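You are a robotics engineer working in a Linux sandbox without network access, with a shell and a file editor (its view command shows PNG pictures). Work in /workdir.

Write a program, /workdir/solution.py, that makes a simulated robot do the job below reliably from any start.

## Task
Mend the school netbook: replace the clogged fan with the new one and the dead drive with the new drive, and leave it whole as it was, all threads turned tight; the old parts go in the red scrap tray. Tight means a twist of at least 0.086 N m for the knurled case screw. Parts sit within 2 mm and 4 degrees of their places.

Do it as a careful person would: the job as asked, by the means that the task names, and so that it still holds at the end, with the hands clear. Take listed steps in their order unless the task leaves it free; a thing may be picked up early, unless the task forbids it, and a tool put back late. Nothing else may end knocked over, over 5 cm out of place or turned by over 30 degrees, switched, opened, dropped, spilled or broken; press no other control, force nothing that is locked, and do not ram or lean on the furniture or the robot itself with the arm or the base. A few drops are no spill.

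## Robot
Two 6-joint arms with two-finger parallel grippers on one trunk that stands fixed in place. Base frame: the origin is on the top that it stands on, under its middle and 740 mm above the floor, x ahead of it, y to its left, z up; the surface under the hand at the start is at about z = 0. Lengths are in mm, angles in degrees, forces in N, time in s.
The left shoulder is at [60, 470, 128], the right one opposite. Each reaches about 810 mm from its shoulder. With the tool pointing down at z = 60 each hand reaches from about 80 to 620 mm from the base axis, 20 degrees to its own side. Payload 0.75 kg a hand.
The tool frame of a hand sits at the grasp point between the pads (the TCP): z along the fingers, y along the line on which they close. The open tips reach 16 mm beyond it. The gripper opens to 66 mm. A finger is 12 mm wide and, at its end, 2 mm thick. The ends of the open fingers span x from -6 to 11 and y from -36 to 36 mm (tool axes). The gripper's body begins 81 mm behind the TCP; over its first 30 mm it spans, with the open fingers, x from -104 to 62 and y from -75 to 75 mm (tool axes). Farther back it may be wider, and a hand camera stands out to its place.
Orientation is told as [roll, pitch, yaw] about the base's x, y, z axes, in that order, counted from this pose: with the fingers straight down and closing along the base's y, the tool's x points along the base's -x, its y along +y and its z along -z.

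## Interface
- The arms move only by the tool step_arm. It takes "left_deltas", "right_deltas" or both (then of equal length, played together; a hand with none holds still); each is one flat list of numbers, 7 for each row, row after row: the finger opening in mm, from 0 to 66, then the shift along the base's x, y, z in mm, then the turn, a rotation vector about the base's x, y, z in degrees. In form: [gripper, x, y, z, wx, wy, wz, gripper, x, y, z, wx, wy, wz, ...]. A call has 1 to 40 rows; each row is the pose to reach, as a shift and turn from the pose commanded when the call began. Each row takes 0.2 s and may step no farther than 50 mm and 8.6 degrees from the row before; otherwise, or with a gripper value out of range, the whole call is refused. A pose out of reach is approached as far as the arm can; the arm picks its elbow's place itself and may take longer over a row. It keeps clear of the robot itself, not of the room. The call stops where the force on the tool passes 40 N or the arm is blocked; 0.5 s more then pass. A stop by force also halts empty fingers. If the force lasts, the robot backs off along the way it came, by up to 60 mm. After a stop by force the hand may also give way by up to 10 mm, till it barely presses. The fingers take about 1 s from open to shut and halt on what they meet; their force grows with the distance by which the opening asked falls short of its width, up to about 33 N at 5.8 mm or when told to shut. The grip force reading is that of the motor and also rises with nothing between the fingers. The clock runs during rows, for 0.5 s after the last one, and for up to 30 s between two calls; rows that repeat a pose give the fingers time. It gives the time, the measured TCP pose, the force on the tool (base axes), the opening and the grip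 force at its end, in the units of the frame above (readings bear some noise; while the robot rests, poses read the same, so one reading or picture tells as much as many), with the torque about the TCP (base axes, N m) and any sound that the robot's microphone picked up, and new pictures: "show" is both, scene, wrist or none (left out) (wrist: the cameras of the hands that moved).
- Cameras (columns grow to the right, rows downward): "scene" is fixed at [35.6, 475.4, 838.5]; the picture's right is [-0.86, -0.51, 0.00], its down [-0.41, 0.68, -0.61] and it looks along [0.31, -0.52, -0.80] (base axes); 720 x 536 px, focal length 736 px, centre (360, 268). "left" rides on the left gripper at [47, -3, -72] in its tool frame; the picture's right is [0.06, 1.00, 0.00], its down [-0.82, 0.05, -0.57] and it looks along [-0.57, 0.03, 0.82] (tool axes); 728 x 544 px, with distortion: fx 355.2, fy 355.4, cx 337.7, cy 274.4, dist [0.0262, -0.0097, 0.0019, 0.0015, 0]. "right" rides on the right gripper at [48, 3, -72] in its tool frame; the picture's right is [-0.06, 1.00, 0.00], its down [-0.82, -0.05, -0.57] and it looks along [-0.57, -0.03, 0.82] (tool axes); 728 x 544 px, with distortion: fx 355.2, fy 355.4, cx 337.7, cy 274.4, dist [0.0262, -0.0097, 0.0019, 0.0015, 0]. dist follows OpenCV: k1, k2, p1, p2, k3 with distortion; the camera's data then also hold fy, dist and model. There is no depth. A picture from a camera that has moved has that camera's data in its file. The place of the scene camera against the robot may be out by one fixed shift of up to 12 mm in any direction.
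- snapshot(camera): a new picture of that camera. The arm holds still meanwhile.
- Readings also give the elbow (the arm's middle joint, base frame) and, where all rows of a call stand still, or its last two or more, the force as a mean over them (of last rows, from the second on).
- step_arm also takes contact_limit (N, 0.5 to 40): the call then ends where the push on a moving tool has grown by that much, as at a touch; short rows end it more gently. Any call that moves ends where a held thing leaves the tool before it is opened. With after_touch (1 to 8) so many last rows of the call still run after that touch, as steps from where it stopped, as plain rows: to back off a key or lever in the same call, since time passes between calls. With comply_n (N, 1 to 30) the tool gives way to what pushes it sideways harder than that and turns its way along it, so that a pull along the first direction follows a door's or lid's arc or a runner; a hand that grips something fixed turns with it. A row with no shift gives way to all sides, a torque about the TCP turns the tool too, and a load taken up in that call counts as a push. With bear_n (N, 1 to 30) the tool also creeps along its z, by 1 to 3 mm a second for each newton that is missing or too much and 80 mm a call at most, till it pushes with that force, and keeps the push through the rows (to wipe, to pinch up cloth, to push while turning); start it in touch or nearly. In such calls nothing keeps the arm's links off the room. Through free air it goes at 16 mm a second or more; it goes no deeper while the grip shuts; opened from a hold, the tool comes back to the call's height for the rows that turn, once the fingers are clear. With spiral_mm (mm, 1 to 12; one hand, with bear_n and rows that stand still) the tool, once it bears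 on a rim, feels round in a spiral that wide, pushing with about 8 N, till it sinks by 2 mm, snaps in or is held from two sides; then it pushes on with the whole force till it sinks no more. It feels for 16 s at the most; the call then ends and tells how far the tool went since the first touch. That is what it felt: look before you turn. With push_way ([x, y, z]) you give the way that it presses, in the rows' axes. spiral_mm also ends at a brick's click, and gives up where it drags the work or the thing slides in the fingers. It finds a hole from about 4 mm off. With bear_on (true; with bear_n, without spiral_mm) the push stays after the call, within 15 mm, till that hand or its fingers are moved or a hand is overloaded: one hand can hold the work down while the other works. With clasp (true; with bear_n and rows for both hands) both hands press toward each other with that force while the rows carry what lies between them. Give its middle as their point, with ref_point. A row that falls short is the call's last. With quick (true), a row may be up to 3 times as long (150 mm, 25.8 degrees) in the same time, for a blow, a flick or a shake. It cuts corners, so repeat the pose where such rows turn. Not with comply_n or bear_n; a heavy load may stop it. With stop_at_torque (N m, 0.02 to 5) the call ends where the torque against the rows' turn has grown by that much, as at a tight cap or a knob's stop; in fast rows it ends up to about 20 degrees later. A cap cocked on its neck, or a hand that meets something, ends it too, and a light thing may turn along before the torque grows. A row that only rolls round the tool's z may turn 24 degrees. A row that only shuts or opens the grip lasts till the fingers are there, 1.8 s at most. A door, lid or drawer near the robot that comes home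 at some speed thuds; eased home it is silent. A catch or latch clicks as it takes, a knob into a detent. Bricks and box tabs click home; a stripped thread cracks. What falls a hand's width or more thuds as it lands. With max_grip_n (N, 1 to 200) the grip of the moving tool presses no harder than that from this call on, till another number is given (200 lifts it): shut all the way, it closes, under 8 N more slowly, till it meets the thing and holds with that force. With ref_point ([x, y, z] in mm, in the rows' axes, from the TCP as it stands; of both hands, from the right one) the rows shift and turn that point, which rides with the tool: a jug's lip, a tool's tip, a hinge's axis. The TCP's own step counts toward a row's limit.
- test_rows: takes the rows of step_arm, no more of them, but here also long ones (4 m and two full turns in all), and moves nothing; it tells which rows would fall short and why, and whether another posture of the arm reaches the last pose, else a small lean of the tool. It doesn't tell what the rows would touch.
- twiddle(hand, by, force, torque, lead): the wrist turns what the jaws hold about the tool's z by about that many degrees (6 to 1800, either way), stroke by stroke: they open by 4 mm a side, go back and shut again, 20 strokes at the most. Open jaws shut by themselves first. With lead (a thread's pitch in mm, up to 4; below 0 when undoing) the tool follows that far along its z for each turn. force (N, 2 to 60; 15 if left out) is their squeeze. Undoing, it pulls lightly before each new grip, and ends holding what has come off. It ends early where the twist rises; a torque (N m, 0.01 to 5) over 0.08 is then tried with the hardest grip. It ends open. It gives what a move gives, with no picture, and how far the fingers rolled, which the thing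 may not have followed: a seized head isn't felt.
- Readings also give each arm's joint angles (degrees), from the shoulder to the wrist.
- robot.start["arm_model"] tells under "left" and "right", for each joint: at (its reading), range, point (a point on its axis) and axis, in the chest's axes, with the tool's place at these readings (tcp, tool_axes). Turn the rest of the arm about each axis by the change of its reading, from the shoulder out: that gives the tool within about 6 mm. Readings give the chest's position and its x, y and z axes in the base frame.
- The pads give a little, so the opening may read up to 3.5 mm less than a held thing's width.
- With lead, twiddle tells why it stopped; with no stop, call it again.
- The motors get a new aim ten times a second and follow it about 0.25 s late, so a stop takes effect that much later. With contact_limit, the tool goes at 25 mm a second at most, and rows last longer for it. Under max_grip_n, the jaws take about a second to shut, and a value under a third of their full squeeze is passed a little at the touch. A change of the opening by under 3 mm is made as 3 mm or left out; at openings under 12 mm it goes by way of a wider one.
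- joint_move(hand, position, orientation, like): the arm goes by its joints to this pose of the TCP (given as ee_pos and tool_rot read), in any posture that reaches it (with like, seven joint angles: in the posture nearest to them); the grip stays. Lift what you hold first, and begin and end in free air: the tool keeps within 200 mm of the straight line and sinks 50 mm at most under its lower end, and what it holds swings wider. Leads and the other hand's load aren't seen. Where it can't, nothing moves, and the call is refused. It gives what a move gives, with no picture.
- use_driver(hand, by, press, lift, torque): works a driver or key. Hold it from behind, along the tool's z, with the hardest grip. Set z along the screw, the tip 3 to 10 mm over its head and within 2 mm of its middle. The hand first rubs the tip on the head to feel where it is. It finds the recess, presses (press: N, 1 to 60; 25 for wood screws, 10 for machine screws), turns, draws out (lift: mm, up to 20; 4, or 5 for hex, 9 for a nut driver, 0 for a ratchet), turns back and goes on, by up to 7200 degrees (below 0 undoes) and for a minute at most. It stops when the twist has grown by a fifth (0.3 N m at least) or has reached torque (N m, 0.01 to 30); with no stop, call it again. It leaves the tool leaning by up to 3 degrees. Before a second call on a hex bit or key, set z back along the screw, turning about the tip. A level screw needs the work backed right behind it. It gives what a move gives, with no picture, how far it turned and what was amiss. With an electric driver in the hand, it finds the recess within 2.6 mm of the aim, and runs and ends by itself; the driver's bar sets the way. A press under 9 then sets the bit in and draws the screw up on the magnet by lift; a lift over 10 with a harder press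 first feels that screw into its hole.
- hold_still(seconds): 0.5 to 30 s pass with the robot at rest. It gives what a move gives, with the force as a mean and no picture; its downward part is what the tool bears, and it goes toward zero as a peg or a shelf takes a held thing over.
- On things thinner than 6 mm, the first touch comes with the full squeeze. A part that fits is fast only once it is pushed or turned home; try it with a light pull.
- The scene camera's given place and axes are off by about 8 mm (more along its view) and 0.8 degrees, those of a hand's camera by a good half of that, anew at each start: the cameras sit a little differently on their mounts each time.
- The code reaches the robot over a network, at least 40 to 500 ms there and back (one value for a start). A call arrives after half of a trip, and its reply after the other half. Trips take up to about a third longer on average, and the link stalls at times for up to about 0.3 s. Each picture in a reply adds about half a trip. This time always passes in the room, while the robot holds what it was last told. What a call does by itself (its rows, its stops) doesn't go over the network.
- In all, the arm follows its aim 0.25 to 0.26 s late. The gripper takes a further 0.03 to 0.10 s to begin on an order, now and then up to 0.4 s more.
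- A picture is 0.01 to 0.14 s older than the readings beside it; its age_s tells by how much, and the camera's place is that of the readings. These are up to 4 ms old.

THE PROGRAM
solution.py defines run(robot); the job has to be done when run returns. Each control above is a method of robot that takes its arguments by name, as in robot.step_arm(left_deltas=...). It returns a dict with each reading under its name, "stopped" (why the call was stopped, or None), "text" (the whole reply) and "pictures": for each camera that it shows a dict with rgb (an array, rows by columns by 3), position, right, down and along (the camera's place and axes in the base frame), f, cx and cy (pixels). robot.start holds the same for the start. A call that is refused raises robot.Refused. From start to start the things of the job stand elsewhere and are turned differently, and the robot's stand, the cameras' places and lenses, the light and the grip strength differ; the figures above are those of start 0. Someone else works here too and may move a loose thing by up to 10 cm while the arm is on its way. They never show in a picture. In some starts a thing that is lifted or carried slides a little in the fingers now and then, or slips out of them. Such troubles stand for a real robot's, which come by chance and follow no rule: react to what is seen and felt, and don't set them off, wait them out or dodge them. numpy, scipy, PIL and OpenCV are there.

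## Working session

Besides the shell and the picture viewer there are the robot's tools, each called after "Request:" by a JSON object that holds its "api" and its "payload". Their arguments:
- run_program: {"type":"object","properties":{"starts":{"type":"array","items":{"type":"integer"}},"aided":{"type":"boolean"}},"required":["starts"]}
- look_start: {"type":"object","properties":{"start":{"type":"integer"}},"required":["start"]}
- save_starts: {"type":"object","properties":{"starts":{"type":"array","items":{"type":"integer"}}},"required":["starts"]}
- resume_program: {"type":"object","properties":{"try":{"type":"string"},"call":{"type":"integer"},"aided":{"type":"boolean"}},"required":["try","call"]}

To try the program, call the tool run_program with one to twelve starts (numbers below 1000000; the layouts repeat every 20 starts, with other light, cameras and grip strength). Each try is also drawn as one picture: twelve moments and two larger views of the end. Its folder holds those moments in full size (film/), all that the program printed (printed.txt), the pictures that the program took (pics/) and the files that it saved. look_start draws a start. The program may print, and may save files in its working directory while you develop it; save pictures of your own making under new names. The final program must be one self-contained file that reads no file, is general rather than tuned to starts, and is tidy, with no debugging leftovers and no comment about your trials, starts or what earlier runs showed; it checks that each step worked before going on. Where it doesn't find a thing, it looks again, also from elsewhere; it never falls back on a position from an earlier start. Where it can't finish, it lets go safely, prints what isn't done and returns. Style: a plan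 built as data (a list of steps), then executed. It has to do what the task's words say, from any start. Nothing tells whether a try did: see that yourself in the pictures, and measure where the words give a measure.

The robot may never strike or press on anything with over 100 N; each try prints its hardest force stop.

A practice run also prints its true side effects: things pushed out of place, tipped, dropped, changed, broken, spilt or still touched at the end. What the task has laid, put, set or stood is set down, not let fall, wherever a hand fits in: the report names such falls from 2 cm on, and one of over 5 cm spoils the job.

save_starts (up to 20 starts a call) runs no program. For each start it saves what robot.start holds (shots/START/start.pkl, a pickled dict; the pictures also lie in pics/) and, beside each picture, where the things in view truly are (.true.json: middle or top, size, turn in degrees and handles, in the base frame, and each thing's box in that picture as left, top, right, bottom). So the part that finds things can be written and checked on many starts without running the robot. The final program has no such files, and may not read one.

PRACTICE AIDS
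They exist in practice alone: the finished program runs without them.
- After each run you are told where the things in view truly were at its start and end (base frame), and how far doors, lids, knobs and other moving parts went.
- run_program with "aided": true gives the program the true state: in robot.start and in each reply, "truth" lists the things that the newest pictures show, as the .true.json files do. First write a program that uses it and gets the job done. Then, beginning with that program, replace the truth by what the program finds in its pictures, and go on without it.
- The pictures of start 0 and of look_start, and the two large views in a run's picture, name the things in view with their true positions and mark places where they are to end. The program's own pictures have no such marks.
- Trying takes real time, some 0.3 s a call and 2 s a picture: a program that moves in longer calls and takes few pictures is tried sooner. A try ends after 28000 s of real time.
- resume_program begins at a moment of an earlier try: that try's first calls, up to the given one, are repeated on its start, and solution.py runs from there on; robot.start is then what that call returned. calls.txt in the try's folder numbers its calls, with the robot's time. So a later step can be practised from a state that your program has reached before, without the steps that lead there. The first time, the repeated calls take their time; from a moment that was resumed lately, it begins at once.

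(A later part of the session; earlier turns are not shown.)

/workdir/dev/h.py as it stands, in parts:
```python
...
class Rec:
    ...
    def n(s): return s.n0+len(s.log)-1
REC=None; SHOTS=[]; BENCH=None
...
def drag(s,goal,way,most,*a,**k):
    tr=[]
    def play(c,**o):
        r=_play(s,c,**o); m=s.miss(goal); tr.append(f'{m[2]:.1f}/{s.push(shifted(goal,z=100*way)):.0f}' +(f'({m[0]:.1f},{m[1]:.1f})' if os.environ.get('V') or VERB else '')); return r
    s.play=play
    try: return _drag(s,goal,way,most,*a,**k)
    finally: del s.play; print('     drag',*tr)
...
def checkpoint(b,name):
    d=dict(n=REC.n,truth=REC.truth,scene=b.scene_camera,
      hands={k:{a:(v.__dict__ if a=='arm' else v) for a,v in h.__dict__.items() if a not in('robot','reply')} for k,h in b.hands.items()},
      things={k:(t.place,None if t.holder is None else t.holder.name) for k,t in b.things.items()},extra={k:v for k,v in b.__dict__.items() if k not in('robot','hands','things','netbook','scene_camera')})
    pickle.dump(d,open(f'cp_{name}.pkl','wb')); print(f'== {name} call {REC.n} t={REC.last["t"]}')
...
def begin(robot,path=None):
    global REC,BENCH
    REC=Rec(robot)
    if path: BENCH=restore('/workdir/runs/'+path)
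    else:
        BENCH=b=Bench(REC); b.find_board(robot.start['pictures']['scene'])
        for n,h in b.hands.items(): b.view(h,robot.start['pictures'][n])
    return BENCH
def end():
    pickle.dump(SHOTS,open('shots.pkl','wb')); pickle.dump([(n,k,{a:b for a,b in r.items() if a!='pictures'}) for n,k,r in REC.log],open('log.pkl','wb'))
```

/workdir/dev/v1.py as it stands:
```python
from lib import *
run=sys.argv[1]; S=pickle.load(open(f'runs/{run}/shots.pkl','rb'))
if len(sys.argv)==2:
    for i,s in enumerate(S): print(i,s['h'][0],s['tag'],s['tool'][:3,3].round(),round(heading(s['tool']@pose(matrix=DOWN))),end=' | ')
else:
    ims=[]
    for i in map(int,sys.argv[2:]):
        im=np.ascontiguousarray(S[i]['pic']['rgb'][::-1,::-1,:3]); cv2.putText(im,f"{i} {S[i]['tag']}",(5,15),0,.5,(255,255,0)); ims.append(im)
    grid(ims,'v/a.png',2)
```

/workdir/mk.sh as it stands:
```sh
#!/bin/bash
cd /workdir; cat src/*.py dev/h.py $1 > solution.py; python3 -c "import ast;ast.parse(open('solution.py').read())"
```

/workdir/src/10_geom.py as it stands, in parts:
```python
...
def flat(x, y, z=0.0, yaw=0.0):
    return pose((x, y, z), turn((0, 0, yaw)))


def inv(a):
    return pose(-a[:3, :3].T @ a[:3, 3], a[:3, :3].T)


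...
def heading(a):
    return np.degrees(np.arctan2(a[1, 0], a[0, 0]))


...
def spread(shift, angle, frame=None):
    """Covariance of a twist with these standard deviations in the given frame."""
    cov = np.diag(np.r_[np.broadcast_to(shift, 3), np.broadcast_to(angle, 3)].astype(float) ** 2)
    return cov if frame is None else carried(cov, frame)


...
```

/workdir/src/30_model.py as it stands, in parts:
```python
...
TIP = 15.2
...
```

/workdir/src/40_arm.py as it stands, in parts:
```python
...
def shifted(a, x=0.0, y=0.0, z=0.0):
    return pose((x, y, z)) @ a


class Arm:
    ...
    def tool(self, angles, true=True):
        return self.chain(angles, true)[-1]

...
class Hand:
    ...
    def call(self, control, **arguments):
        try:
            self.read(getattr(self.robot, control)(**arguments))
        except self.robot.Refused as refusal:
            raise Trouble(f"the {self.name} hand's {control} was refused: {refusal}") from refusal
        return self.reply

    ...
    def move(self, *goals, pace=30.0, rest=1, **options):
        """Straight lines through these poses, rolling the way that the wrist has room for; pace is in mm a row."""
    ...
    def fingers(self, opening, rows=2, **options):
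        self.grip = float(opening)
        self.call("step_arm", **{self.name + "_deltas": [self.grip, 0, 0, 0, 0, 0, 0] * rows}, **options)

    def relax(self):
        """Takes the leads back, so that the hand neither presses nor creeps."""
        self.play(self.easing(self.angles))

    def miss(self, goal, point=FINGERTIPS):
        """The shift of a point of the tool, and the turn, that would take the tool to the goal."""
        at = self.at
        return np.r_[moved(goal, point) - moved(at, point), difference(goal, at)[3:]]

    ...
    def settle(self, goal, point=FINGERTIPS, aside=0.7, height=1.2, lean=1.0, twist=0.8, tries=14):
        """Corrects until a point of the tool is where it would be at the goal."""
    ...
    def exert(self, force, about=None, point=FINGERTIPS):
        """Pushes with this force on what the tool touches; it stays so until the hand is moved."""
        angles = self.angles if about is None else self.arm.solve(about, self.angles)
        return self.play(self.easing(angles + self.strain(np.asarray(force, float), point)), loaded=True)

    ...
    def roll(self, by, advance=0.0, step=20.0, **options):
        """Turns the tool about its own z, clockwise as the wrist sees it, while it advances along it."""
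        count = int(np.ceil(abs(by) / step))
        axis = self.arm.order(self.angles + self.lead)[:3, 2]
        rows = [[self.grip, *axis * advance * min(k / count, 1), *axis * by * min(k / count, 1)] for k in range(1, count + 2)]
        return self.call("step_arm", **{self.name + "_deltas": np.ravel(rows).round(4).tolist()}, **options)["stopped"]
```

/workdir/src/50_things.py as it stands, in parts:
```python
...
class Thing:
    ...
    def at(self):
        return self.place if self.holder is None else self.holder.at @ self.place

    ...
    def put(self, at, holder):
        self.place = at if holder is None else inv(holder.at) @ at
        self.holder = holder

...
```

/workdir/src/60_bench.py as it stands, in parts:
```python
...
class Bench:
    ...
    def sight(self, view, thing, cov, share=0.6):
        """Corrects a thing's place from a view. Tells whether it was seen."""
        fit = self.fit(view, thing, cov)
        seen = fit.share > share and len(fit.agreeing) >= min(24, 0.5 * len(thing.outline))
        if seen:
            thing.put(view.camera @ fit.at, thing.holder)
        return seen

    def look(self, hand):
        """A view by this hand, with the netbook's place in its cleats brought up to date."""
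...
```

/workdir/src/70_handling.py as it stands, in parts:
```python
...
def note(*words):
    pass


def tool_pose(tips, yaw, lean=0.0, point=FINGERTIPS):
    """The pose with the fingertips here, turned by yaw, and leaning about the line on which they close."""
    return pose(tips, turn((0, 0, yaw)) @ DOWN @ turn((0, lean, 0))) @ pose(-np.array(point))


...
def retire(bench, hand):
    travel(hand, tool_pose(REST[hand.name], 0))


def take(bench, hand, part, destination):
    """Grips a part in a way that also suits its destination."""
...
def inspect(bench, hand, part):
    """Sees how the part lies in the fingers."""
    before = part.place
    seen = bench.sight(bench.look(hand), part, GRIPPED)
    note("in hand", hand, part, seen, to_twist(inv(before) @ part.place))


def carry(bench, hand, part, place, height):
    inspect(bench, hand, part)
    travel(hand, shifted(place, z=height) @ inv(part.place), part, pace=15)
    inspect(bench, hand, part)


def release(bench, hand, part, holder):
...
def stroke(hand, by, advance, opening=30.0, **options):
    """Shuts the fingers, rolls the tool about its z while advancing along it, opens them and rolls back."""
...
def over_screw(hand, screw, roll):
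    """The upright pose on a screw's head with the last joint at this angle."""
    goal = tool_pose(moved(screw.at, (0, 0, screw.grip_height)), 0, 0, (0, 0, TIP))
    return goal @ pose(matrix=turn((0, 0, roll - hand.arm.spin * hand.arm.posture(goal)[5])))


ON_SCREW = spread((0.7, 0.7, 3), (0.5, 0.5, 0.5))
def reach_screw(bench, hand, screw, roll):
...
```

```bash
cd /workdir && cut -c1-230 runs/017_start3/printed.txt | head -62; python3 dev/v1.py 017_start3
```

```text
[189] before grip L w 30.2 left screw [-68.4 103.2  47.3   0.0  -0.0   0.0] T[-69, 104, 56]y24t0 [-0.1 -0.3  0.8 -0.1  0.2 -0.0]
[190] gripped L w 16.5 left screw [-68.4 103.2  47.3   0.0  -0.0   0.0] T[-68, 104, 56]y24t0 [-0.2 -0.4  0.8 -0.1  0.2 -0.0]
     drag 7.7/-0(-0.0,0.1) 4.1/-1(0.1,0.5) 0.6/1(0.3,0.5) -0.5/2(0.8,-0.9)
[194] pulled L w 16.5 left screw [-69.2 104.1  57.8   0.0   0.1  -0.1] T[-69, 105, 66]y24t0 True [ 0.8 -0.9 -0.5  0.0 -0.1  0.1]
[195] in hand L w 16.5 left screw [-69.4 103.9  57.6  -0.0   0.1  -0.1] T[-69, 105, 67]y24t0 False [ 0.0  0.0  0.0  0.0 -0.0 -0.0]
[197] in hand L w 16.5 left screw [-89.3 246.8  32.4   1.2  -0.1  -0.5] T[-89, 248, 41]y23t0 True [ 0.2  0.3  0.3  1.1  0.1 -0.0]
[199] in hand L w 16.5 left screw [-89.7 245.6  25.2   0.6  -0.2  -0.2] T[-90, 246, 34]y24t1 True [ 0.0  0.2  0.0  0.6  0.0 -0.0]
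  settle True 6 [-0.2  0.1 -8.6 -0.3  0.1  0.1] [-90,246,32]t1 [-69,-102,56]t0
     drag -6.6/1(0.7,-1.3) -3.6/-0(0.7,-0.3) -1.3/0(0.6,-0.3) -1.0/3(0.7,-0.1) -0.9/5(0.7,-0.1) -0.9/7(0.6,-0.1)
[209] down L w 16.5 left screw [-90.5 245.2  15.4   0.0   0.1  -0.0] T[-91, 246, 24]y23t0 [ 0.6 -0.1 -0.4 -0.0 -0.1  0.0] [-91,246,24]t0 [-69,-102,56]t0
[210] in hand L w 16.5 left screw [-90.5 245.4  15.7   0.8   0.1  -0.0] T[-91, 246, 24]y23t0 True [-0.0  0.2  0.2  0.8 -0.0  0.0]
[214] released L w 30.5 left screw [-90.6 245.7  15.7   0.8  -0.1  -0.0] T[-91, 246, 24]y23t0 True
[-91,246,24]t0 [-69,-102,56]t0
[234] before grip L w 30.5 right screw [ -68.8 -102.3   46.1    0.0   -0.0   -0.0] T[-69, -102, 56]y21t0 [-0.9  1.4 -0.6  0.6  0.4 -0.1]
[235] gripped L w 16.2 right screw [ -68.8 -102.3   46.1    0.0   -0.0   -0.0] T[-68, -102, 56]y21t0 [-0.7  1.0 -0.5  0.4  0.4 -0.0]
     drag 4.1/-3(0.1,-0.5) -1.5/-5(0.1,0.9)
[237] pulled L w 16.2 right screw [ -68.9 -103.3   57.7   -0.3   -0.0    0.2] T[-68, -103, 67]y21t0 True [ 0.1  0.9 -1.5  0.3  0.0 -0.2]
[238] in hand L w 16.2 right screw [ -69.4 -103.3   57.3   -0.5    0.1    0.1] T[-69, -103, 68]y21t0 True [ 0.3  0.1 -0.7 -0.2  0.1  0.0]
   no fix #12
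[240] in hand L w 16.2 right screw [-86.5 190.4  35.4  -0.2  -0.3   0.2] T[-69, -103, 68]y21t0 True [ 0.0  0.0  0.0  0.0  0.0 -0.0]
   no fix #13
[244] in hand L w 16.2 right screw [-90.2 189.6  25.5  -0.3   0.0  -0.0] T[-69, -103, 68]y21t0 True [ 0.0 -0.0 -0.1  0.0 -0.0 -0.0]
  settle True 6 [-0.0  0.0 -8.8  0.1 -0.0  0.0] [-91,246,24]t0 [-90,190,35]t0
     drag -5.6/-3(-0.6,-1.2) -1.4/-5(0.3,-1.2) -0.2/-4(-0.7,0.2)
[249] down L w 16.2 right screw [-89.3 189.9  14.7   0.1   0.1   0.4] T[-69, -103, 68]y21t0 [-0.6  0.2  0.3 -0.1 -0.1 -0.4] [-91,246,24]t0 [-89,190,26]t0
   no fix #14
[250] in hand L w 16.2 right screw [-89.3 189.9  14.6   0.1   0.1   0.4] T[-69, -103, 68]y21t0 True [-0.0  0.0 -0.1  0.0 -0.0  0.0]
   no fix #15
[254] released L w 30.2 right screw [-89.3 190.9  13.6   0.0   0.1   0.5] T[-69, -103, 68]y21t0 True
[-91,246,24]t0 [-89,191,24]t0
== held0 call 254 t=452.6
   no fix #17
   no fix #18
[273] before grip L w 30.2 right screw [-89.5 190.8  13.5   0.0  -0.0   0.0] T[-69, -103, 68]y21t0 [-0.2 -0.3  0.6  0.1  0.3  0.4]
[274] gripped L w 16.2 right screw [-89.5 190.8  13.5   0.0  -0.0   0.0] T[-69, -103, 68]y21t0 [-0.1  0.5  0.1  0.3  0.2  0.3]
     drag 6.1/-2(-0.3,-0.1) 3.7/-1(0.1,0.4) 0.3/-2(-0.1,0.3)
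[277] pulled L w 16.2 right screw [-89.3 190.5  23.2   0.0   0.0   0.1] T[-69, -103, 68]y21t0 True [-0.1  0.3  0.3 -0.0 -0.0 -0.1]
   no fix #19
[278] in hand L w 16.2 right screw [-89.4 190.2  23.2   0.3  -0.0   0.1] T[-69, -103, 68]y21t0 True [-0.1 -0.2  0.1  0.3 -0.0 -0.0]
[280] in hand L w 16.2 right screw [-70.6 -98.7  51.0   0.7   0.3   0.1] T[-70, -99, 62]y19t1 True [-0.0  0.0 -0.3 -0.0 -0.0 -0.0]
[288] in hand L w 16.2 right screw [ -68.7 -101.4   51.8    0.0   -0.1    0.3] T[-69, -101, 63]y19t0 True [ 0.0  0.0 -0.0 -0.0  0.0  0.0]
  settle True 15 [-0.2 -0.2 -4.9 -0.1 -0.1 -0.6] [-68,-101,62]t0
     drag 0.9/-5(0.4,-0.0)
[296] down L w 16.2 right screw [ -68.9 -101.7   45.2    0.0   -0.0   -0.1] T[-69, -102, 56]y19t0 [ 0.4 -0.0  1.4 -0.1 -0.0  0.2] [-69,-102,56]t0
[297] in hand L w 16.2 right screw [ -68.9 -102.0   45.2    0.2   -0.0   -0.1] T[-69, -102, 56]y19t0 True [-0.0 -0.2 -0.0  0.1 -0.0 -0.0]
[301] released L w 30.2 right screw [ -68.9 -101.8   46.0    0.1   -0.0   -0.1] T[-69, -102, 56]y19t0 True
[-69,-102,56]t0
[314] before grip L w 30.2 left screw [-90.5 245.1  15.7   0.0  -0.0   0.0] T[-91, 246, 24]y23t0 [ 0.3  0.3  0.2  0.7 -0.1  0.1]
[315] gripped L w 16.2 left screw [-90.5 245.1  15.7   0.0  -0.0   0.0] T[-91, 246, 24]y24t0 [0.1 0.4 0.2 0.7 0.0 0.1]
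     drag 7.1/-0(0.1,-0.2) 3.0/-2(-0.4,-0.2) 0.8/-1(0.5,-0.5) 0.2/-1(0.5,-0.2)
[319] pulled L w 16.2 left screw [-91.1 245.4  25.5   0.1   0.1   0.0] T[-91, 246, 34]y24t0 True [ 0.5 -0.2  0.2 -0.0 -0.2 -0.0]
[320] in hand L w 16.2 left screw [-91.2 245.3  25.5   0.7   0.1   0.0] T[-91, 246, 34]y24t0 True [-0.1  0.0  0.0  0.7 -0.0  0.0]
[322] in hand L w 16.2 left screw [-69.4 107.2  56.9   0.4   0.3  -0.2] T[-70, 108, 65]y24t1 False [ 0.0  0.0  0.0 -0.0 -0.0  0.0]
[329] in hand L w 16.2 left screw [-68.0 103.4  53.2   0.2  -0.0  -0.3] T[-68, 104, 61]y23t1 False [ 0.0  0.0  0.0 -0.0 -0.0  0.0]
  settle True 12 [ 0.1  0.3 -4.6 -0.4 -0.2 -0.5] [-69,105,60]t0 [-69,-102,56]t0
     drag -1.7/-2(-0.0,1.1) -1.6/-1(0.0,1.0) -1.6/0(0.0,1.0) -1.5/2(0.0,1.0) -1.4/3(0.0,1.0) -1.1/4(0.1,0.9) -1.1/4(0.1,0.9) -1.0/5(0.0,0.9) -1.0/6(0.0,0.9)
[343] down L w 16.2 left screw [-68.3 103.5  47.2  -0.2  -0.1  -0.4] T[-68, 104, 56]y19t0 [ 0.0  0.9 -0.5  0.2  0.1  0.2] [-68,104,56]t0 [-69,-102,56]t0
[344] in hand L w 16.2 left screw [-68.1 103.3  47.3   0.4  -0.1  -0.4] T[-68, 104, 56]y19t0 True [ 0.0 -0.0  0.1  0.5 -0.0  0.0]
[348] released L w 30.2 left screw [-68.1 103.6  47.7   0.4  -0.1  -0.4] T[-68, 104, 56]y18t0 True
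[-68,104,56]t0 [-69,-102,56]t0
== back0 call 348 t=570.0
[359] before grip L w 30.2 left screw [-68.1 103.0  47.6   0.0  -0.0  -0.0] T[-68, 104, 56]y18t0 [-0.6 -0.8 -0.1 -0.2  0.4 -0.4]
0 l 184 [-68. 108. 112.] 90 | 1 l 186 [-68. 107.  85.] 90 | 2 l 188 [-69. 107.  73.] 90 | 3 l 195 [-69. 108.  84.] 90 | 4 l 197 [-89. 250.  58.] 89 | 5 l 199 [-90. 249.  51.] 90 | 6 l 210 [-91. 249.  41.] 90 | 7 l 214 [-92. 250.  71.] 90 | 8 l 217 [-69. -91. 104.] 90 | 9 l 219 [-71. -93.  83.] 90 | 10 l 233 [-68. -93.  70.] 90 | 11 l 238 [-69. -95.  82.] 90 | 12 l 240 [-87. 199.  61.] 90 | 13 l 244 [-90. 198.  51.] 90 | 14 l 250 [-89. 198.  40.] 90 | 15 l 254 [-89. 199.  69.] 90 | 16 l 257 [-91. 202.  76.] 91 | 17 l 259 [-90. 201.  46.] 90 | 18 l 271 [-90. 200.  37.] 90 | 19 l 278 [-89. 199.  47.] 90 | 20 l 280 [-70. -90.  75.] 90 | 21 l 288 [-69. -92.  76.] 90 | 22 l 297 [-69. -93.  69.] 90 | 23 l 301 [-69. -93. 101.] 90 | 24 l 304 [-91. 248.  82.] 90 | 25 l 306 [-90. 249.  54.] 90 | 26 l 313 [-91. 249.  42.] 90 | 27 l 320 [-91. 248.  52.] 90 | 28 l 322 [-69. 110.  83.] 90 | 29 l 329 [-68. 107.  80.] 90 | 30 l 344 [-68. 107.  74.] 89 | 31 l 348 [-69. 107. 103.] 89 | 32 l 351 [-69. 107. 112.] 90 | 33 l 353 [-69. 106.  85.] 90 | 34 l 358 [-68. 106.  74.] 90 | 
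```

```bash
cd /workdir && python3 dev/v1.py 017_start3 3 5 11 13 21 29
```

```text
(no output)
```

View /workdir/v/a.png

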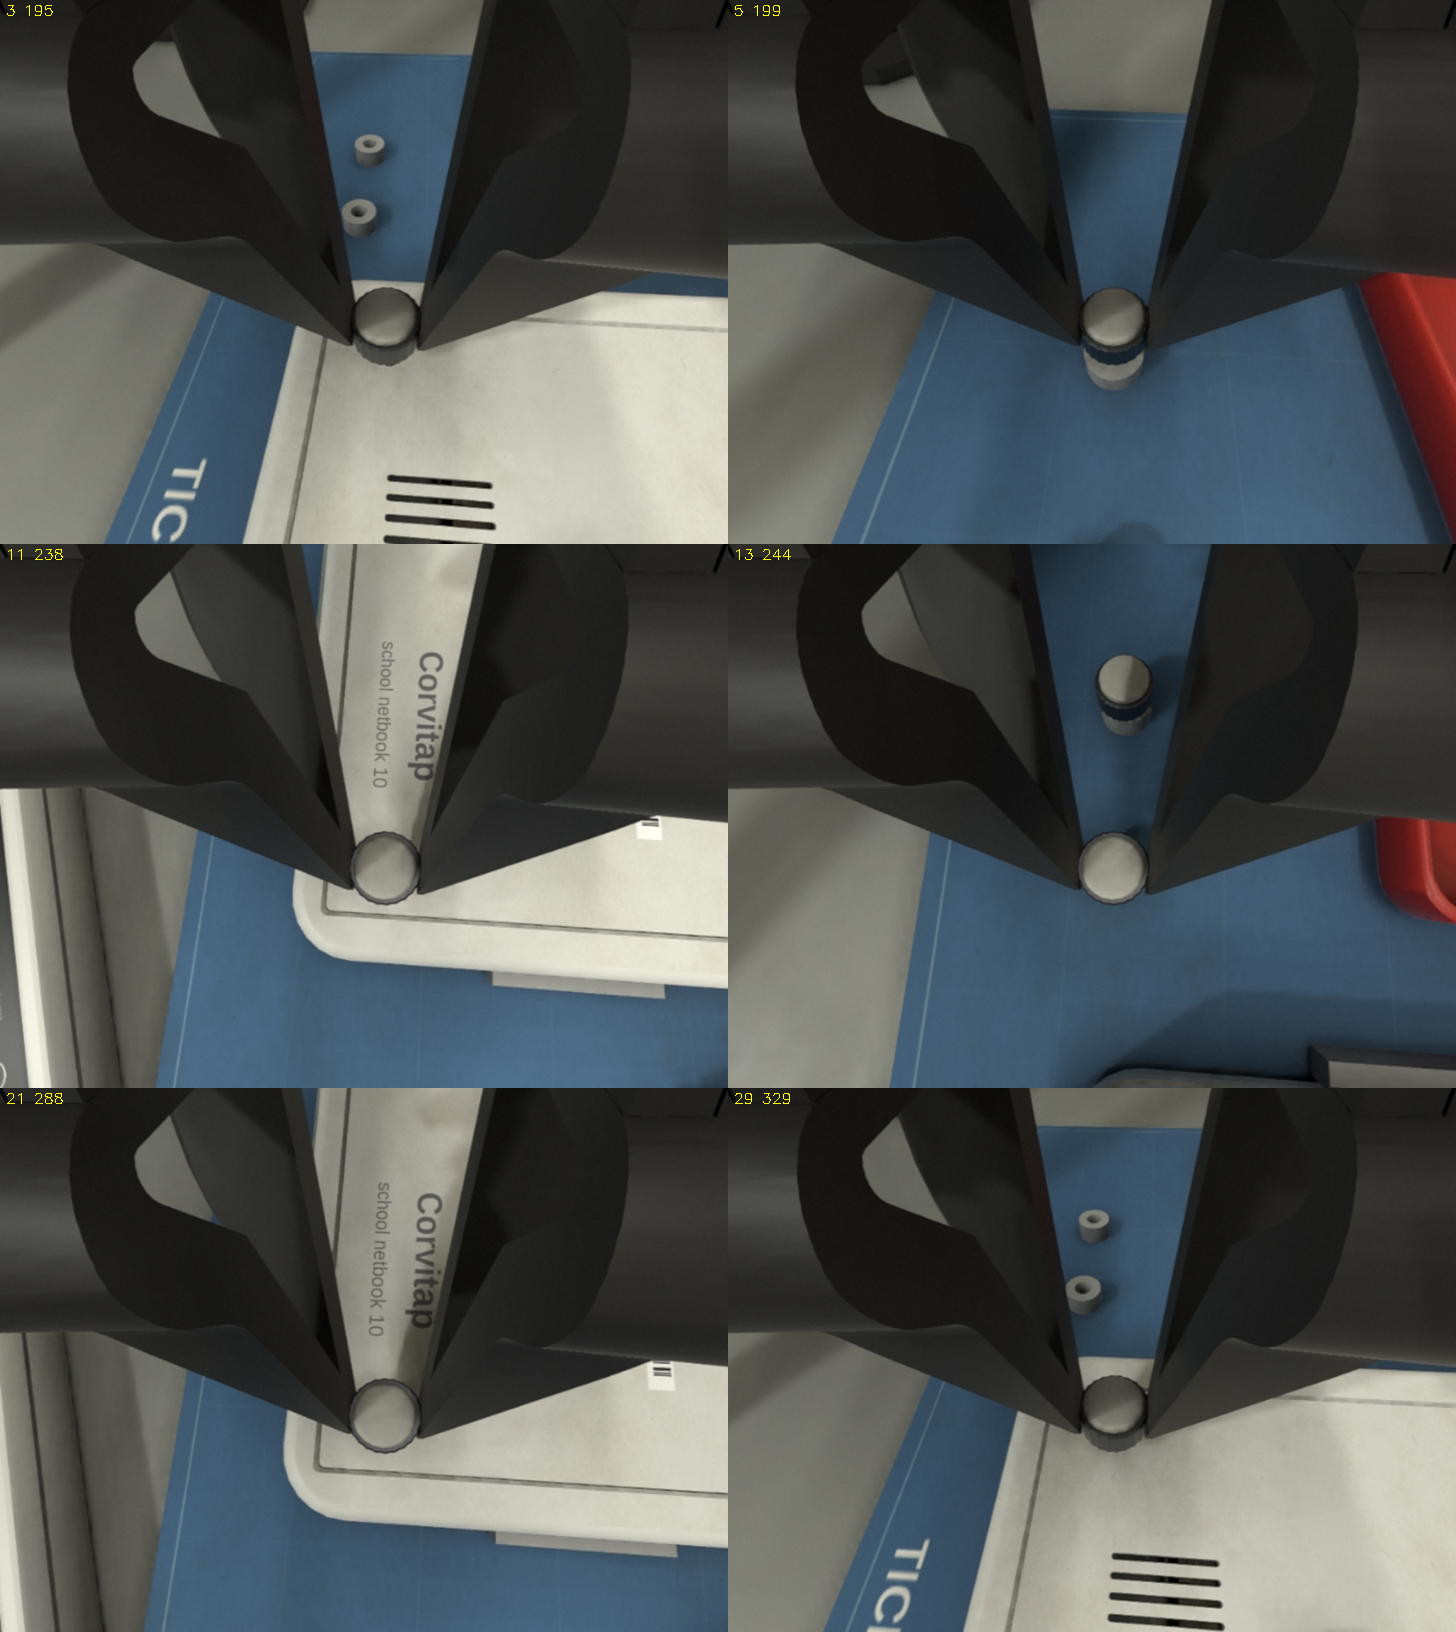

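```bash
cd /workdir
cat > dev/y3.py <<'E'
def tq(h):
    r=h.reply; ax=h.arm.tool(h.angles,False)[:3,2]; return round(float(np.array(r[h.name+'_torque'])@ax),3)
def sy(side):
    return [t['yaw'] for t in REC.last['truth'] if 'screw' in t['name'] and (t['centre'][1]>-45)==(side>0)]
def run(robot):
    b=begin(robot,'017_start3/cp_back0.pkl'); L,R=b.hands['left'],b.hands['right']; T=b.things
    try:
        for h,n in((L,'left screw'),(R,'right screw')):
            s=T[n]; s.put(b.netbook.at@flat(-68,103*h.side,46.8),b.netbook); reach_screw(b,h,s,-160); note('at',h,s)
            for k in range(10):
                st=stroke(h,320,.62,stop_at_torque=.15)
                if st: print(h.reply['text'][:300]); note('stopped',h,s,tq(h)); break
                seen=b.sight(b.look(h),s,ON_SCREW); g=over_screw(h,s,-160); m=h.miss(g,(0,0,TIP)); note('stroke',h,s,seen,m)
                if np.hypot(*m[:2])>.9 or abs(m[2])>1.5 or np.hypot(*m[3:5])>1: h.settle(g,(0,0,TIP),lean=.8,twist=5); h.relax()
                if k==5: break
            checkpoint(b,n[0]+'near')
            for rep in range(2):
                h.fingers(0); out=[]; a0=h.angles[5]*h.arm.spin; cmd=0; step=10
                for k in range(60):
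                    h.roll(step); cmd+=step; a=h.angles[5]*h.arm.spin; t=tq(h); out.append(f'{cmd}:{a-a0:.1f}/{t}/{sy(h.side)}')
                    if abs(t)>.17: step=4
                    if h.reply.get('heard') or a>155 or abs(t)>(.7 if h is R else .3): break
                print(*out); note('end',h,s); h.fingers(30)
                if a<=155: break
                h.roll(-cmd)
            h.move(shifted(h.at,z=30)); retire(b,h)
    finally: end()
E
./mk.sh dev/y3.py
```

```text
(no output)
```

Request:
{"api": "resume_program", "payload": {"try": "017_start3", "call": 348, "aided": true}}

```text
start 3: the program ran to its end; ended at 926 s after 210 calls; force stops 0; side effects: none; picture: runs/018_start3/film.png
truly, at the start (base frame, mm): new fan middle [410.0, -245.0, 25.0], turned -90.0 degrees; new drive middle [410.0, -350.0, 24.0], turned -90.0 degrees; service cover middle [321.0, -45.0, 54.0], turned -90.0 degrees; knurled case screw middle [277.0, 58.0, 52.0], turned -90.0 degrees; knurled case screw middle [277.0, -148.0, 52.0], turned -90.0 degrees; long-life battery middle [407.0, -45.0, 47.0], turned -90.0 degrees; clogged fan middle [320.0, 5.0, 41.0], turned -90.0 degrees; scrap tray top [390.0, 215.0, 16.0], turned -90.0 degrees; red scrap tray middle [390.0, 215.0, 23.0], turned -90.0 degrees; school netbook middle [345.0, -45.0, 33.0], turned -90.0 degrees; blue work board middle [340.0, -45.0, 11.0], turned -90.0 degrees; netbook leaflet middle [610.0, -70.0, 133.0], turned -90.0 degrees
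truly, at the end (base frame, mm): new fan middle [410.0, -245.0, 25.0], turned -90.0 degrees; new drive middle [410.0, -350.0, 24.0], turned -90.0 degrees; service cover middle [321.0, -44.0, 54.0], turned -90.0 degrees; knurled case screw middle [277.0, 59.0, 52.0], turned -64.0 degrees; knurled case screw middle [277.0, -147.0, 52.0], turned -67.0 degrees; long-life battery middle [118.0, -173.0, 15.0], turned -70.0 degrees; clogged fan middle [320.0, 6.0, 41.0], turned -90.0 degrees; scrap tray top [390.0, 215.0, 16.0], turned -90.0 degrees; red scrap tray middle [390.0, 215.0, 23.0], turned -90.0 degrees; school netbook middle [345.0, -44.0, 33.0], turned -90.0 degrees; blue work board middle [340.0, -45.0, 11.0], turned -90.0 degrees; netbook leaflet middle [610.0, -70.0, 133.0], turned -90.0 degrees
4  -0.1   0.0] T[-68, 103, 52]y26t0
[467] at R w 30.2 right screw [ -68.1 -102.4   47.1    0.0    0.1    0.1] T[-69, -103, 56]y19t0
[469] stroke R w 30.2 right screw [ -67.7 -102.6   46.6    0.0    0.2    0.2] T[-69, -103, 55]y63t0 True [ 0.5 -0.3 -1.2  0.3 -0.0  0.2]
[471] stroke R w 30.2 right screw [ -67.7 -102.6   45.9    0.0    0.2    0.2] T[-69, -103, 55]y102t0 True [ 0.1 -0.4 -1.9  0.2  0.1  0.1]
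[483] stroke R w 30.5 right screw [ -67.6 -102.6   45.3   -0.0    0.2    0.2] T[-69, -103, 54]y144t0 True [-0.3  0.6 -0.4  0.8 -0.2  0.8]
[485] stroke R w 30.2 right screw [ -67.6 -102.5   45.4   -0.0    0.2    0.2] T[-69, -103, 54]y185t0 False [-0.3  0.4  0.0  0.7 -0.1  0.8]
[487] stroke R w 30.5 right screw [ -67.4 -102.4   44.2   -0.0    0.3    0.2] T[-69, -103, 53]y225t0 True [-0.1  0.2 -0.8  0.6 -0.1  0.6]
[489] stroke R w 30.0 right screw [ -67.4 -102.4   44.2   -0.0    0.3    0.2] T[-68, -103, 52]y-89t0 False [ 0.3  0.9 -0.2  0.6 -0.2  0.8]
== rnear call 494 t=847.4
10:9.4/-0.172/[172.0] 14:13.5/-0.134/[168.0] 18:17.8/-0.124/[163.0] 22:21.9/-0.124/[159.0] 26:25.6/-0.183/[155.0] 30:29.6/-0.115/[151.0] 34:33.7/-0.066/[147.0] 38:37.8/-0.08/[143.0] 42:41.4/-0.172/[139.0] 46:45.2/-0.19/[135.0] 50:49.7/-0.11/[131.0] 54:53.7/-0.055/[127.0] 58:57.4/-0.156/[123.0] 62:61.4/-0.16/[119.0] 66:65.6/-0.017/[115.0] 70:69.5/-0.16/[111.0] 74:73.4/-0.126/[107.0] 78:77.4/-0.086/[103.0] 82:81.3/-0.135/[99.0] 86:85.3/-0.158/[95.0] 90:89.2/-0.142/[91.0] 94:93.3/-0.118/[87.0] 98:97.4/-0.148/[83.0] 102:101.7/-0.143/[78.0] 106:105.2/-0.167/[75.0] 110:109.4/-0.135/[70.0] 114:113.2/-0.168/[67.0] 118:117.5/-0.091/[62.0] 122:121.5/-0.062/[58.0] 126:125.4/-0.166/[54.0] 130:129.5/-0.081/[50.0] 134:133.4/-0.113/[46.0] 138:137.2/-0.141/[42.0] 142:141.6/-0.116/[38.0] 146:145.4/-0.172/[34.0] 150:149.5/-0.156/[30.0] 154:153.6/-0.091/[26.0] 158:157.3/-0.173/[22.0] 162:161.6/-0.118/[18.0] 166:165.5/-0.12/[14.0] 170:169.3/-0.096/[10.0] 174:173.4/-0.088/[6.0] 178:177.5/-0.147/[2.0] 182:181.5/-0.065/[-3.0] 186:185.4/-0.164/[-6.0] 190:189.4/-0.118/[-10.0] 194:193.3/-0.147/[-14.0] 198:197.4/-0.143/[-19.0] 202:201.2/-0.15/[-23.0] 206:205.2/-0.099/[-27.0] 210:209.7/-0.078/[-31.0] 214:213.4/-0.096/[-35.0] 218:217.4/-0.084/[-39.0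] 222:221.3/-0.11/[-43.0] 226:225.3/-0.091/[-47.0] 230:229.5/-0.105/[-51.0] 234:233.2/-0.131/[-55.0] 238:237.4/-0.167/[-59.0] 242:241.4/-0.155/[-63.0] 246:245.2/-0.181/[-67.0]
[555] end R w 16.2 right screw [ -67.4 -102.4   44.2   -0.0    0.3    0.2] T[-68, -102, 52]y23t0
```

```bash
cd /workdir && head -c 3300 runs/018_start3/printed.txt
```

```text
[367] at L w 30.2 left screw [-68.1 103.5  47.0   0.2   0.0  -0.1] T[-68, 104, 56]y18t0
[369] stroke L w 30.2 left screw [-68.1 103.4  46.3   0.2  -0.0  -0.1] T[-68, 104, 55]y62t0 True [ 0.9  0.2 -0.5 -0.4 -0.2  0.6]
[373] stroke L w 30.2 left screw [-68.2 103.3  45.9   0.2  -0.0  -0.1] T[-68, 104, 55]y102t0 True [-0.2 -0.2 -0.7 -0.4  0.0 -0.8]
[375] stroke L w 30.2 left screw [-67.9 103.1  45.6   0.3  -0.1  -0.0] T[-68, 104, 54]y145t0 True [ 0.3 -1.4 -0.8 -0.5 -0.2 -0.9]
[379] stroke L w 30.2 left screw [-67.8 103.1  44.8   0.3  -0.1  -0.0] T[-68, 104, 54]y186t0 True [-1.3  1.0 -1.2  0.2  0.3 -0.6]
[383] stroke L w 30.5 left screw [-67.8 103.0  44.4   0.3  -0.1  -0.0] T[-68, 104, 53]y228t0 True [ 1.1 -0.7  0.9 -0.2 -0.1  0.5]
[391] stroke L w 30.2 left screw [-67.9 102.8  44.0   0.4  -0.1   0.0] T[-68, 104, 52]y-88t0 True [-0.0  0.2  0.2 -0.0  0.1  0.3]
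== lnear call 391 t=665.6
10:9.4/-0.172/[173.0] 14:13.1/-0.132/[169.0] 18:17.1/-0.155/[165.0] 22:21.1/-0.123/[161.0] 26:25.2/-0.092/[157.0] 30:28.9/-0.192/[153.0] 34:33.2/-0.145/[149.0] 38:37.0/-0.147/[145.0] 42:40.9/-0.121/[141.0] 46:45.3/-0.167/[137.0] 50:49.1/-0.112/[133.0] 54:53.1/-0.087/[129.0] 58:57.2/-0.136/[125.0] 62:61.2/-0.145/[121.0] 66:65.2/-0.109/[117.0] 70:69.2/-0.1/[113.0] 74:73.0/-0.097/[109.0] 78:77.1/-0.099/[105.0] 82:81.3/-0.131/[100.0] 86:85.1/-0.158/[97.0] 90:89.1/-0.16/[93.0] 94:93.0/-0.119/[89.0] 98:97.0/-0.088/[85.0] 102:101.3/-0.159/[80.0] 106:105.2/-0.119/[76.0] 110:109.0/-0.147/[73.0] 114:113.0/-0.127/[68.0] 118:117.3/-0.135/[64.0] 122:121.0/-0.138/[60.0] 126:125.2/-0.136/[56.0] 130:129.0/-0.156/[52.0] 134:133.1/-0.156/[48.0] 138:136.8/-0.131/[44.0] 142:141.2/-0.146/[40.0] 146:144.8/-0.135/[36.0] 150:148.8/-0.177/[32.0] 154:153.2/-0.069/[28.0] 158:157.0/-0.143/[24.0] 162:160.9/-0.146/[20.0] 166:164.8/-0.157/[16.0] 170:169.1/-0.137/[12.0] 174:173.0/-0.216/[8.0] 178:176.8/-0.208/[4.0] 182:181.1/-0.155/[0.0] 186:185.0/-0.165/[-4.0] 190:188.6/-0.156/[-8.0] 194:192.9/-0.155/[-12.0] 198:196.7/-0.186/[-16.0] 202:201.1/-0.07/[-20.0] 206:204.8/-0.175/[-24.0] 210:208.8/-0.144/[-28.0] 214:213.0/-0.177/[-32.0] 218:216.8/-0.178/[-36.0] 222:220.8/-0.108/[-40.0] 226:225.1/-0.109/[-45.0] 230:228.7/-0.156/[-48.0] 234:233.0/-0.167/[-52.0] 238:236.6/-0.178/[-56.0] 242:240.9/-0.218/[-60.0] 246:244.7/-0.199/[-64.0]
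[452] end L w 16.2 left screw [-67.9 102.8  44.0   0.4  -0.1   0.0] T[-68, 103, 52]y26t0
[467] at R w 30.2 right screw [ -68.1 -102.4   47.1    0.0    0.1    0.1] T[-69, -103, 56]y19t0
[469] stroke R w 30.2 right screw [ -67.7 -102.6   46.6    0.0    0.2    0.2] T[-69, -103, 55]y63t0 True [ 0.5 -0.3 -1.2  0.3 -0.0  0.2]
[471] stroke R w 30.2 right screw [ -67.7 -102.6   45.9    0.0    0.2    0.2] T[-69, -103, 55]y102t0 True [ 0.1 -0.4 -1.9  0.2  0.1  0.1]
[483] stroke R w 30.5 right screw [ -67.6 -102.6   45.3   -0.0    0.2    0.2] T[-69, -103, 54]y144t0 True [-0.3  0.6 -0.4  0.8 -0.2  0.8]
[485] stroke R w 30.2 right screw [ -67.6 -102.5   45.4   -0.0    0.2    0.2] T[-69, -103, 54]y185t0 False [-0.3  0.4  0.0  0.7 -0.1  0.8]
[487] stroke R w 30.5 right screw [ -67.4 -102.4   44.2   -0.0    0.3    0.2] T[-69, -103, 53]y225t0 True [-0.1  0.2 -0.8  0.6 -0.1  0.6]
[489] stroke R w 30.0 right screw [ -67.4 -102.4   44.2   -0.0    0.3    0.2] T[-68, -103, 52]y-89t0 False [ 0.3 
```

```bash
cd /workdir && cat > dev/y3.py <<'E'
def tq(h):
    r=h.reply; ax=h.arm.tool(h.angles,False)[:3,2]; return round(float(np.array(r[h.name+'_torque'])@ax),2)
def sy(side):
    return [int(t['yaw']) for t in REC.last['truth'] if 'screw' in t['name'] and (t['centre'][1]>-45)==(side>0)][0]
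def run(robot):
    b=begin(robot,'018_start3/cp_rnear.pkl'); L,R=b.hands['left'],b.hands['right']; T=b.things
    try:
        h=R; s=T['right screw']
        stroke(h,245,.5); checkpoint(b,'r2159')
        h.fingers(0); out=[]; a0=h.angles[5]*h.arm.spin; cmd=0; step=6; y0=sy(-1)
        for k in range(70):
            h.roll(step); cmd+=step; a=h.angles[5]*h.arm.spin; t=tq(h); out.append(f'{cmd}:{a-a0:.1f}/{-t}/{(y0-sy(h.side))%360}')
            if abs(t)>.24: step=3
            if h.reply.get('heard') or a>155 or abs(t)>.9: break
        print(*out); note('end',h,s); h.fingers(30)
    finally: end()
E
./mk.sh dev/y3.py
```

```text
(no output)
```

Request:
{"api": "resume_program", "payload": {"try": "018_start3", "call": 494, "aided": true}}

```text
start 3: the program ran to its end; ended at 942 s after 73 calls; force stops 0; side effects: nbk screw2 is still touched; picture: runs/019_start3/film.png
truly, at the start (base frame, mm): new fan middle [410.0, -245.0, 25.0], turned -90.0 degrees; new drive middle [410.0, -350.0, 24.0], turned -90.0 degrees; service cover middle [321.0, -45.0, 54.0], turned -90.0 degrees; knurled case screw middle [277.0, 58.0, 52.0], turned -90.0 degrees; knurled case screw middle [277.0, -148.0, 52.0], turned -90.0 degrees; long-life battery middle [407.0, -45.0, 47.0], turned -90.0 degrees; clogged fan middle [320.0, 5.0, 41.0], turned -90.0 degrees; scrap tray top [390.0, 215.0, 16.0], turned -90.0 degrees; red scrap tray middle [390.0, 215.0, 23.0], turned -90.0 degrees; school netbook middle [345.0, -45.0, 33.0], turned -90.0 degrees; blue work board middle [340.0, -45.0, 11.0], turned -90.0 degrees; netbook leaflet middle [610.0, -70.0, 133.0], turned -90.0 degrees
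truly, at the end (base frame, mm): new fan middle [410.0, -245.0, 25.0], turned -90.0 degrees; new drive middle [410.0, -350.0, 24.0], turned -90.0 degrees; service cover middle [321.0, -44.0, 54.0], turned -91.0 degrees; knurled case screw middle [278.0, 60.0, 52.0], turned -65.0 degrees; knurled case screw middle [276.0, -146.0, 52.0], turned -87.0 degrees; long-life battery middle [118.0, -173.0, 15.0], turned -70.0 degrees; clogged fan middle [320.0, 6.0, 41.0], turned -91.0 degrees; scrap tray top [390.0, 215.0, 16.0], turned -90.0 degrees; school netbook middle [345.0, -44.0, 33.0], turned -91.0 degrees; blue work board middle [340.0, -45.0, 11.0], turned -90.0 degrees; red scrap tray middle [390.0, 215.0, 23.0], turned -90.0 degrees; netbook leaflet middle [610.0, -70.0, 133.0], turned -90.0 degrees
== r2159 call 495 t=854.4
   !! [520] None stopped in row 2 (right hand): the held thing left the tool; the commanded pose is now the measured one
6:5.3/0.2/5 12:11.4/0.23/11 18:17.1/0.26/16 21:19.9/0.29/17 24:23.0/0.27/18 27:25.7/0.26/18 30:29.0/0.22/19 33:31.9/0.26/19 36:35.2/0.19/19 39:37.9/0.21/19 42:41.5/0.14/19 45:43.7/0.24/19 48:47.1/0.22/20 51:49.8/0.28/20 54:52.8/0.33/20 57:55.6/0.34/21 60:58.9/0.22/22 63:61.2/0.31/22 66:64.6/0.2/22 69:67.9/0.17/22 72:70.9/0.18/22 75:73.7/0.2/22 78:76.7/0.27/23 81:80.3/-0.09/23 84:82.7/0.11/23 87:85.6/0.11/23 90:89.3/0.07/23 93:92.1/0.07/23 96:95.2/0.1/23 99:98.2/0.09/23 102:100.9/0.1/23 105:103.9/0.12/23 108:107.1/0.08/23 111:110.2/0.07/23 114:112.9/0.11/23 117:115.7/0.13/23 120:118.9/0.1/23 123:122.0/0.07/23 126:124.9/0.12/23 129:127.4/0.1/23 132:130.9/0.12/23 135:134.1/0.11/23 138:136.7/0.13/23 141:139.8/0.09/23 144:143.0/0.08/23 147:145.8/0.13/23 150:148.9/0.08/23 153:151.8/0.09/23 156:154.7/0.16/23 159:157.9/0.09/23 162:160.8/0.02/23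 165:163.7/0.1/23 168:166.9/0.1/23 171:169.6/0.13/23 174:172.7/0.09/23 177:175.9/0.05/23 180:178.4/0.14/23 183:181.3/0.17/23 186:184.5/0.12/23 189:187.5/0.09/23 192:190.4/0.11/23 195:193.5/0.09/23 198:196.4/0.13/23 201:199.5/0.11/23 204:202.2/0.17/23 207:205.2/0.18/23 210:208.0/0.15/23 213:211.1/0.16/23 216:214.1/0.19/23 219:217.3/0.18/23
[566] end R w 0.0 right screw [ -67.4 -102.4   44.2   -0.0    0.3    0.2] T[-69, -101, 52]y3t0
```

```bash
cd /workdir && cat > dev/y3.py <<'E'
def tq(h):
    r=h.reply; ax=h.arm.tool(h.angles,False)[:3,2]; return round(float(np.array(r[h.name+'_torque'])@ax),2)
def sy(side):
    nb=[t['yaw'] for t in REC.last['truth'] if 'school' in t['name']]
    return [int(t['yaw']) for t in REC.last['truth'] if 'screw' in t['name'] and (t['centre'][1]>-45)==(side>0)],nb
def txt(r): return [l for l in r['text'].split('\n') if not l.startswith(('left_','right_','chest','truth'))]
def run(robot):
    b=begin(robot,'018_start3/cp_rnear.pkl'); L,R=b.hands['left'],b.hands['right']; T=b.things
    try:
        h=R; s=T['right screw']
        stroke(h,200,.5); b.look(h); g=over_screw(h,s,-160); g[2,3]-=1.5
        for lim in(.05,.07,.09,.11,.13,.16,.2,.25):
            h.settle(g,(0,0,TIP),lean=.8,twist=60); h.relax(); h.fingers(0); a0=h.angles[5]*h.arm.spin
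            st=h.roll(70 if lim==.05 else 30,step=2,stop_at_torque=lim); print(lim,'rolled',round(h.angles[5]*h.arm.spin-a0,1),tq(h),sy(-1),h.width,h.reply['right_gripper_force'],h.miss(g,(0,0,TIP))[:3]); h.fingers(30)
        h.move(shifted(h.at,z=30)); retire(b,h)
        h=L; s=T['left screw']; s.put(b.netbook.at@flat(-68,103,42.2),b.netbook); reach_screw(b,h,s,-100); note('at',h,s)
        for t in(.09,.11,.14,.2,.3):
            t0=h.reply['t']; r=h.call('twiddle',hand=h.name,by=90,torque=t,lead=.7); print(t,round(r['t']-t0,1),txt(r),sy(1),h.miss(over_screw(h,s,-100),(0,0,TIP)))
    finally: end()
E
./mk.sh dev/y3.py
```

```text
(no output)
```

Request:
{"api": "resume_program", "payload": {"try": "018_start3", "call": 494, "aided": true}}

```text
start 3: the program ran to its end; ended at 1216 s after 77 calls; force stops 0; side effects: nbk screw1 is still touched; picture: runs/020_start3/film.png
truly, at the start (base frame, mm): new fan middle [410.0, -245.0, 25.0], turned -90.0 degrees; new drive middle [410.0, -350.0, 24.0], turned -90.0 degrees; service cover middle [321.0, -45.0, 54.0], turned -90.0 degrees; knurled case screw middle [277.0, 58.0, 52.0], turned -90.0 degrees; knurled case screw middle [277.0, -148.0, 52.0], turned -90.0 degrees; long-life battery middle [407.0, -45.0, 47.0], turned -90.0 degrees; clogged fan middle [320.0, 5.0, 41.0], turned -90.0 degrees; scrap tray top [390.0, 215.0, 16.0], turned -90.0 degrees; red scrap tray middle [390.0, 215.0, 23.0], turned -90.0 degrees; school netbook middle [345.0, -45.0, 33.0], turned -90.0 degrees; blue work board middle [340.0, -45.0, 11.0], turned -90.0 degrees; netbook leaflet middle [610.0, -70.0, 133.0], turned -90.0 degrees
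truly, at the end (base frame, mm): new fan middle [410.0, -245.0, 25.0], turned -90.0 degrees; new drive middle [410.0, -350.0, 24.0], turned -90.0 degrees; service cover middle [320.0, -44.0, 54.0], turned -90.0 degrees; knurled case screw middle [276.0, 59.0, 52.0], turned -70.0 degrees; knurled case screw middle [276.0, -147.0, 52.0], turned -84.0 degrees; long-life battery middle [118.0, -173.0, 15.0], turned -70.0 degrees; clogged fan middle [319.0, 6.0, 41.0], turned -90.0 degrees; scrap tray top [390.0, 215.0, 16.0], turned -90.0 degrees; school netbook middle [344.0, -44.0, 33.0], turned -90.0 degrees; blue work board middle [340.0, -45.0, 11.0], turned -90.0 degrees; red scrap tray middle [390.0, 215.0, 23.0], turned -90.0 degrees; netbook leaflet middle [610.0, -70.0, 133.0], turned -90.0 degrees
7 (right hand): the torque grew by the amount asked; the commanded pose is now the measured on
0.05 rolled 51.2 0.2 ([-69], [-90.0]) 16.5 33.1 [-0.4  0.4  0.7]
   !! [509] None stopped in row 3 (right hand): the torque grew by the amount asked; the commanded pose is now the measured one
0.07 rolled 4.2 0.21 ([-73], [-90.0]) 16.2 33.0 [-0.1 -0.4  0.2]
   !! [514] None stopped in row 8 (right hand): the torque grew by the amount asked; the commanded pose is now the measured one
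0.09 rolled 11.8 0.19 ([-74], [-90.0]) 16.2 33.4 [0.9 0.1 0.3]
   !! [522] None stopped in row 4 (right hand): the torque grew by the amount asked; the commanded pose is now the measured one
0.11 rolled 5.6 0.22 ([-74], [-90.0]) 16.2 33.6 [-0.3 -0.3  0.3]
   !! [528] None stopped in row 4 (right hand): the torque grew by the amount asked; the commanded pose is now the measured one
0.13 rolled 5.0 0.19 ([-75], [-90.0]) 16.2 32.9 [ 0.1 -0.3 -0.0]
   !! [532] None stopped in row 3 (right hand): the torque grew by the amount asked; the commanded pose is now the measured one
0.16 rolled 3.1 0.18 ([-76], [-90.0]) 16.2 32.8 [-0.2 -0.4 -0.0]
0.2 rolled 29.4 -0.24 ([-81], [-90.0]) 16.5 32.8 [-0.3  0.0  0.3]
0.25 rolled 28.9 -0.29 ([-84], [-90.0]) 16.5 33.2 [0.7 0.1 0.5]
[566] at L w 30.2 left screw [-68.2 103.0  43.2   0.2  -0.1   0.0] T[-68, 104, 52]y26t0
   !! [567] None the twist at the wrist rose to the torque asked for
0.09 44.0 ['t: 1025.3', 'fingers rolled: 25.0', 'strokes: 2', 'stopped: the twist at the wrist rose to the torque asked for'] ([-67], [-90.0]) [-2.3  1.8  3.5 -1.1 -0.4 85.2]
   !! [568] None the twist at the wrist rose to the torque asked for
0.11 47.7 ['t: 1073.0', 'fingers rolled: 21.0', 'strokes: 2', 'stopped: the twist at the wrist rose to the torque asked for'] ([-68], [-90.0]) [  0.3   4.8   3.6  -1.3  -2.8 132.3]
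   !! [569] None the twist at the wrist rose to the torque asked for
0.14 62.5 ['t: 1135.5', 'fingers rolled: 25.0', 'strokes: 2', 'stopped: the twist at the wrist rose to the torque asked for'] ([-70], [-90.0]) [  -5.0    5.9    2.7   -1.2    3.1 -118.6]
   !! [570] None the grip shut on nothing
0.2 78.5 ['t: 1214.0', 'fingers rolled: 2.0', 'strokes: 2', 'stopped: the grip shut on nothing'] ([-70], [-90.0]) [ -7.1  11.9   3.3  -1.8   3.9 -82.7]
   !! [571] None the jaws are shut, and hold nothing
0.3 2.2 ['t: 1216.2', 'fingers rolled: 0.0', 'strokes: 0', 'stopped: the jaws are shut, and hold nothing'] ([-70], [-90.0]) [ -7.1  11.9   3.4  -1.8   3.9 -82.7]
```

```bash
cd /workdir
cat > dev/y6.py <<'E'
def run(robot):
    global VERB
    VERB=True
    b=begin(robot,'012_start3/cp_battery.pkl'); L,R=b.hands['left'],b.hands['right']; T=b.things
    try:
        p=T['battery']; seat=b.netbook.at@p.seat; h=R
        p.put(flat(*p.at[:2,3],0,heading(p.at)),None)
        take(b,R,p,seat); R.move(shifted(R.at,z=12),pace=4); carry(b,R,p,seat,p.depth+14)
        goal=b.netbook.at@p.seat@inv(p.place); o=p.place[:3,3]; n=REC.n
        ok=h.settle(shifted(goal,z=p.depth+3),o,aside=.5,height=1,lean=.6,twist=.4); print('   settle',ok,REC.n-n,h.miss(shifted(goal,z=p.depth+3),o)); checkpoint(b,'over')
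        h.drag(shifted(goal,z=-1),-1,8,3,o); note('in?',h,p,h.miss(goal,o)); inspect(b,h,p); checkpoint(b,'bay')
        h.drag(shifted(goal,z=-1),-1,25,3,o); note('in?',h,p,h.miss(goal,o),h.force); inspect(b,h,p)
        release(b,h,p,b.netbook); checkpoint(b,'let')
        spot=p.at@tool_pose((0,0,30.5),-90,0); h.fingers(0); h.move(shifted(spot,z=5),pace=8); h.settle(shifted(spot,z=3),aside=1.5); h.drag(shifted(spot,z=-2),-1,3); a=h.at
        for f in(10,15,20,25,30,35):
            h.exert((0,0,-f)); note(f'press {f}',h,p,h.miss(a),h.force)
        h.relax(); h.move(shifted(h.at,z=40),pace=8); h.fingers(66); b.sight(b.look(h),p,spread(2,2)); note('end',h,p)
    finally: end()
E
./mk.sh dev/y6.py
```

```text
(no output)
```

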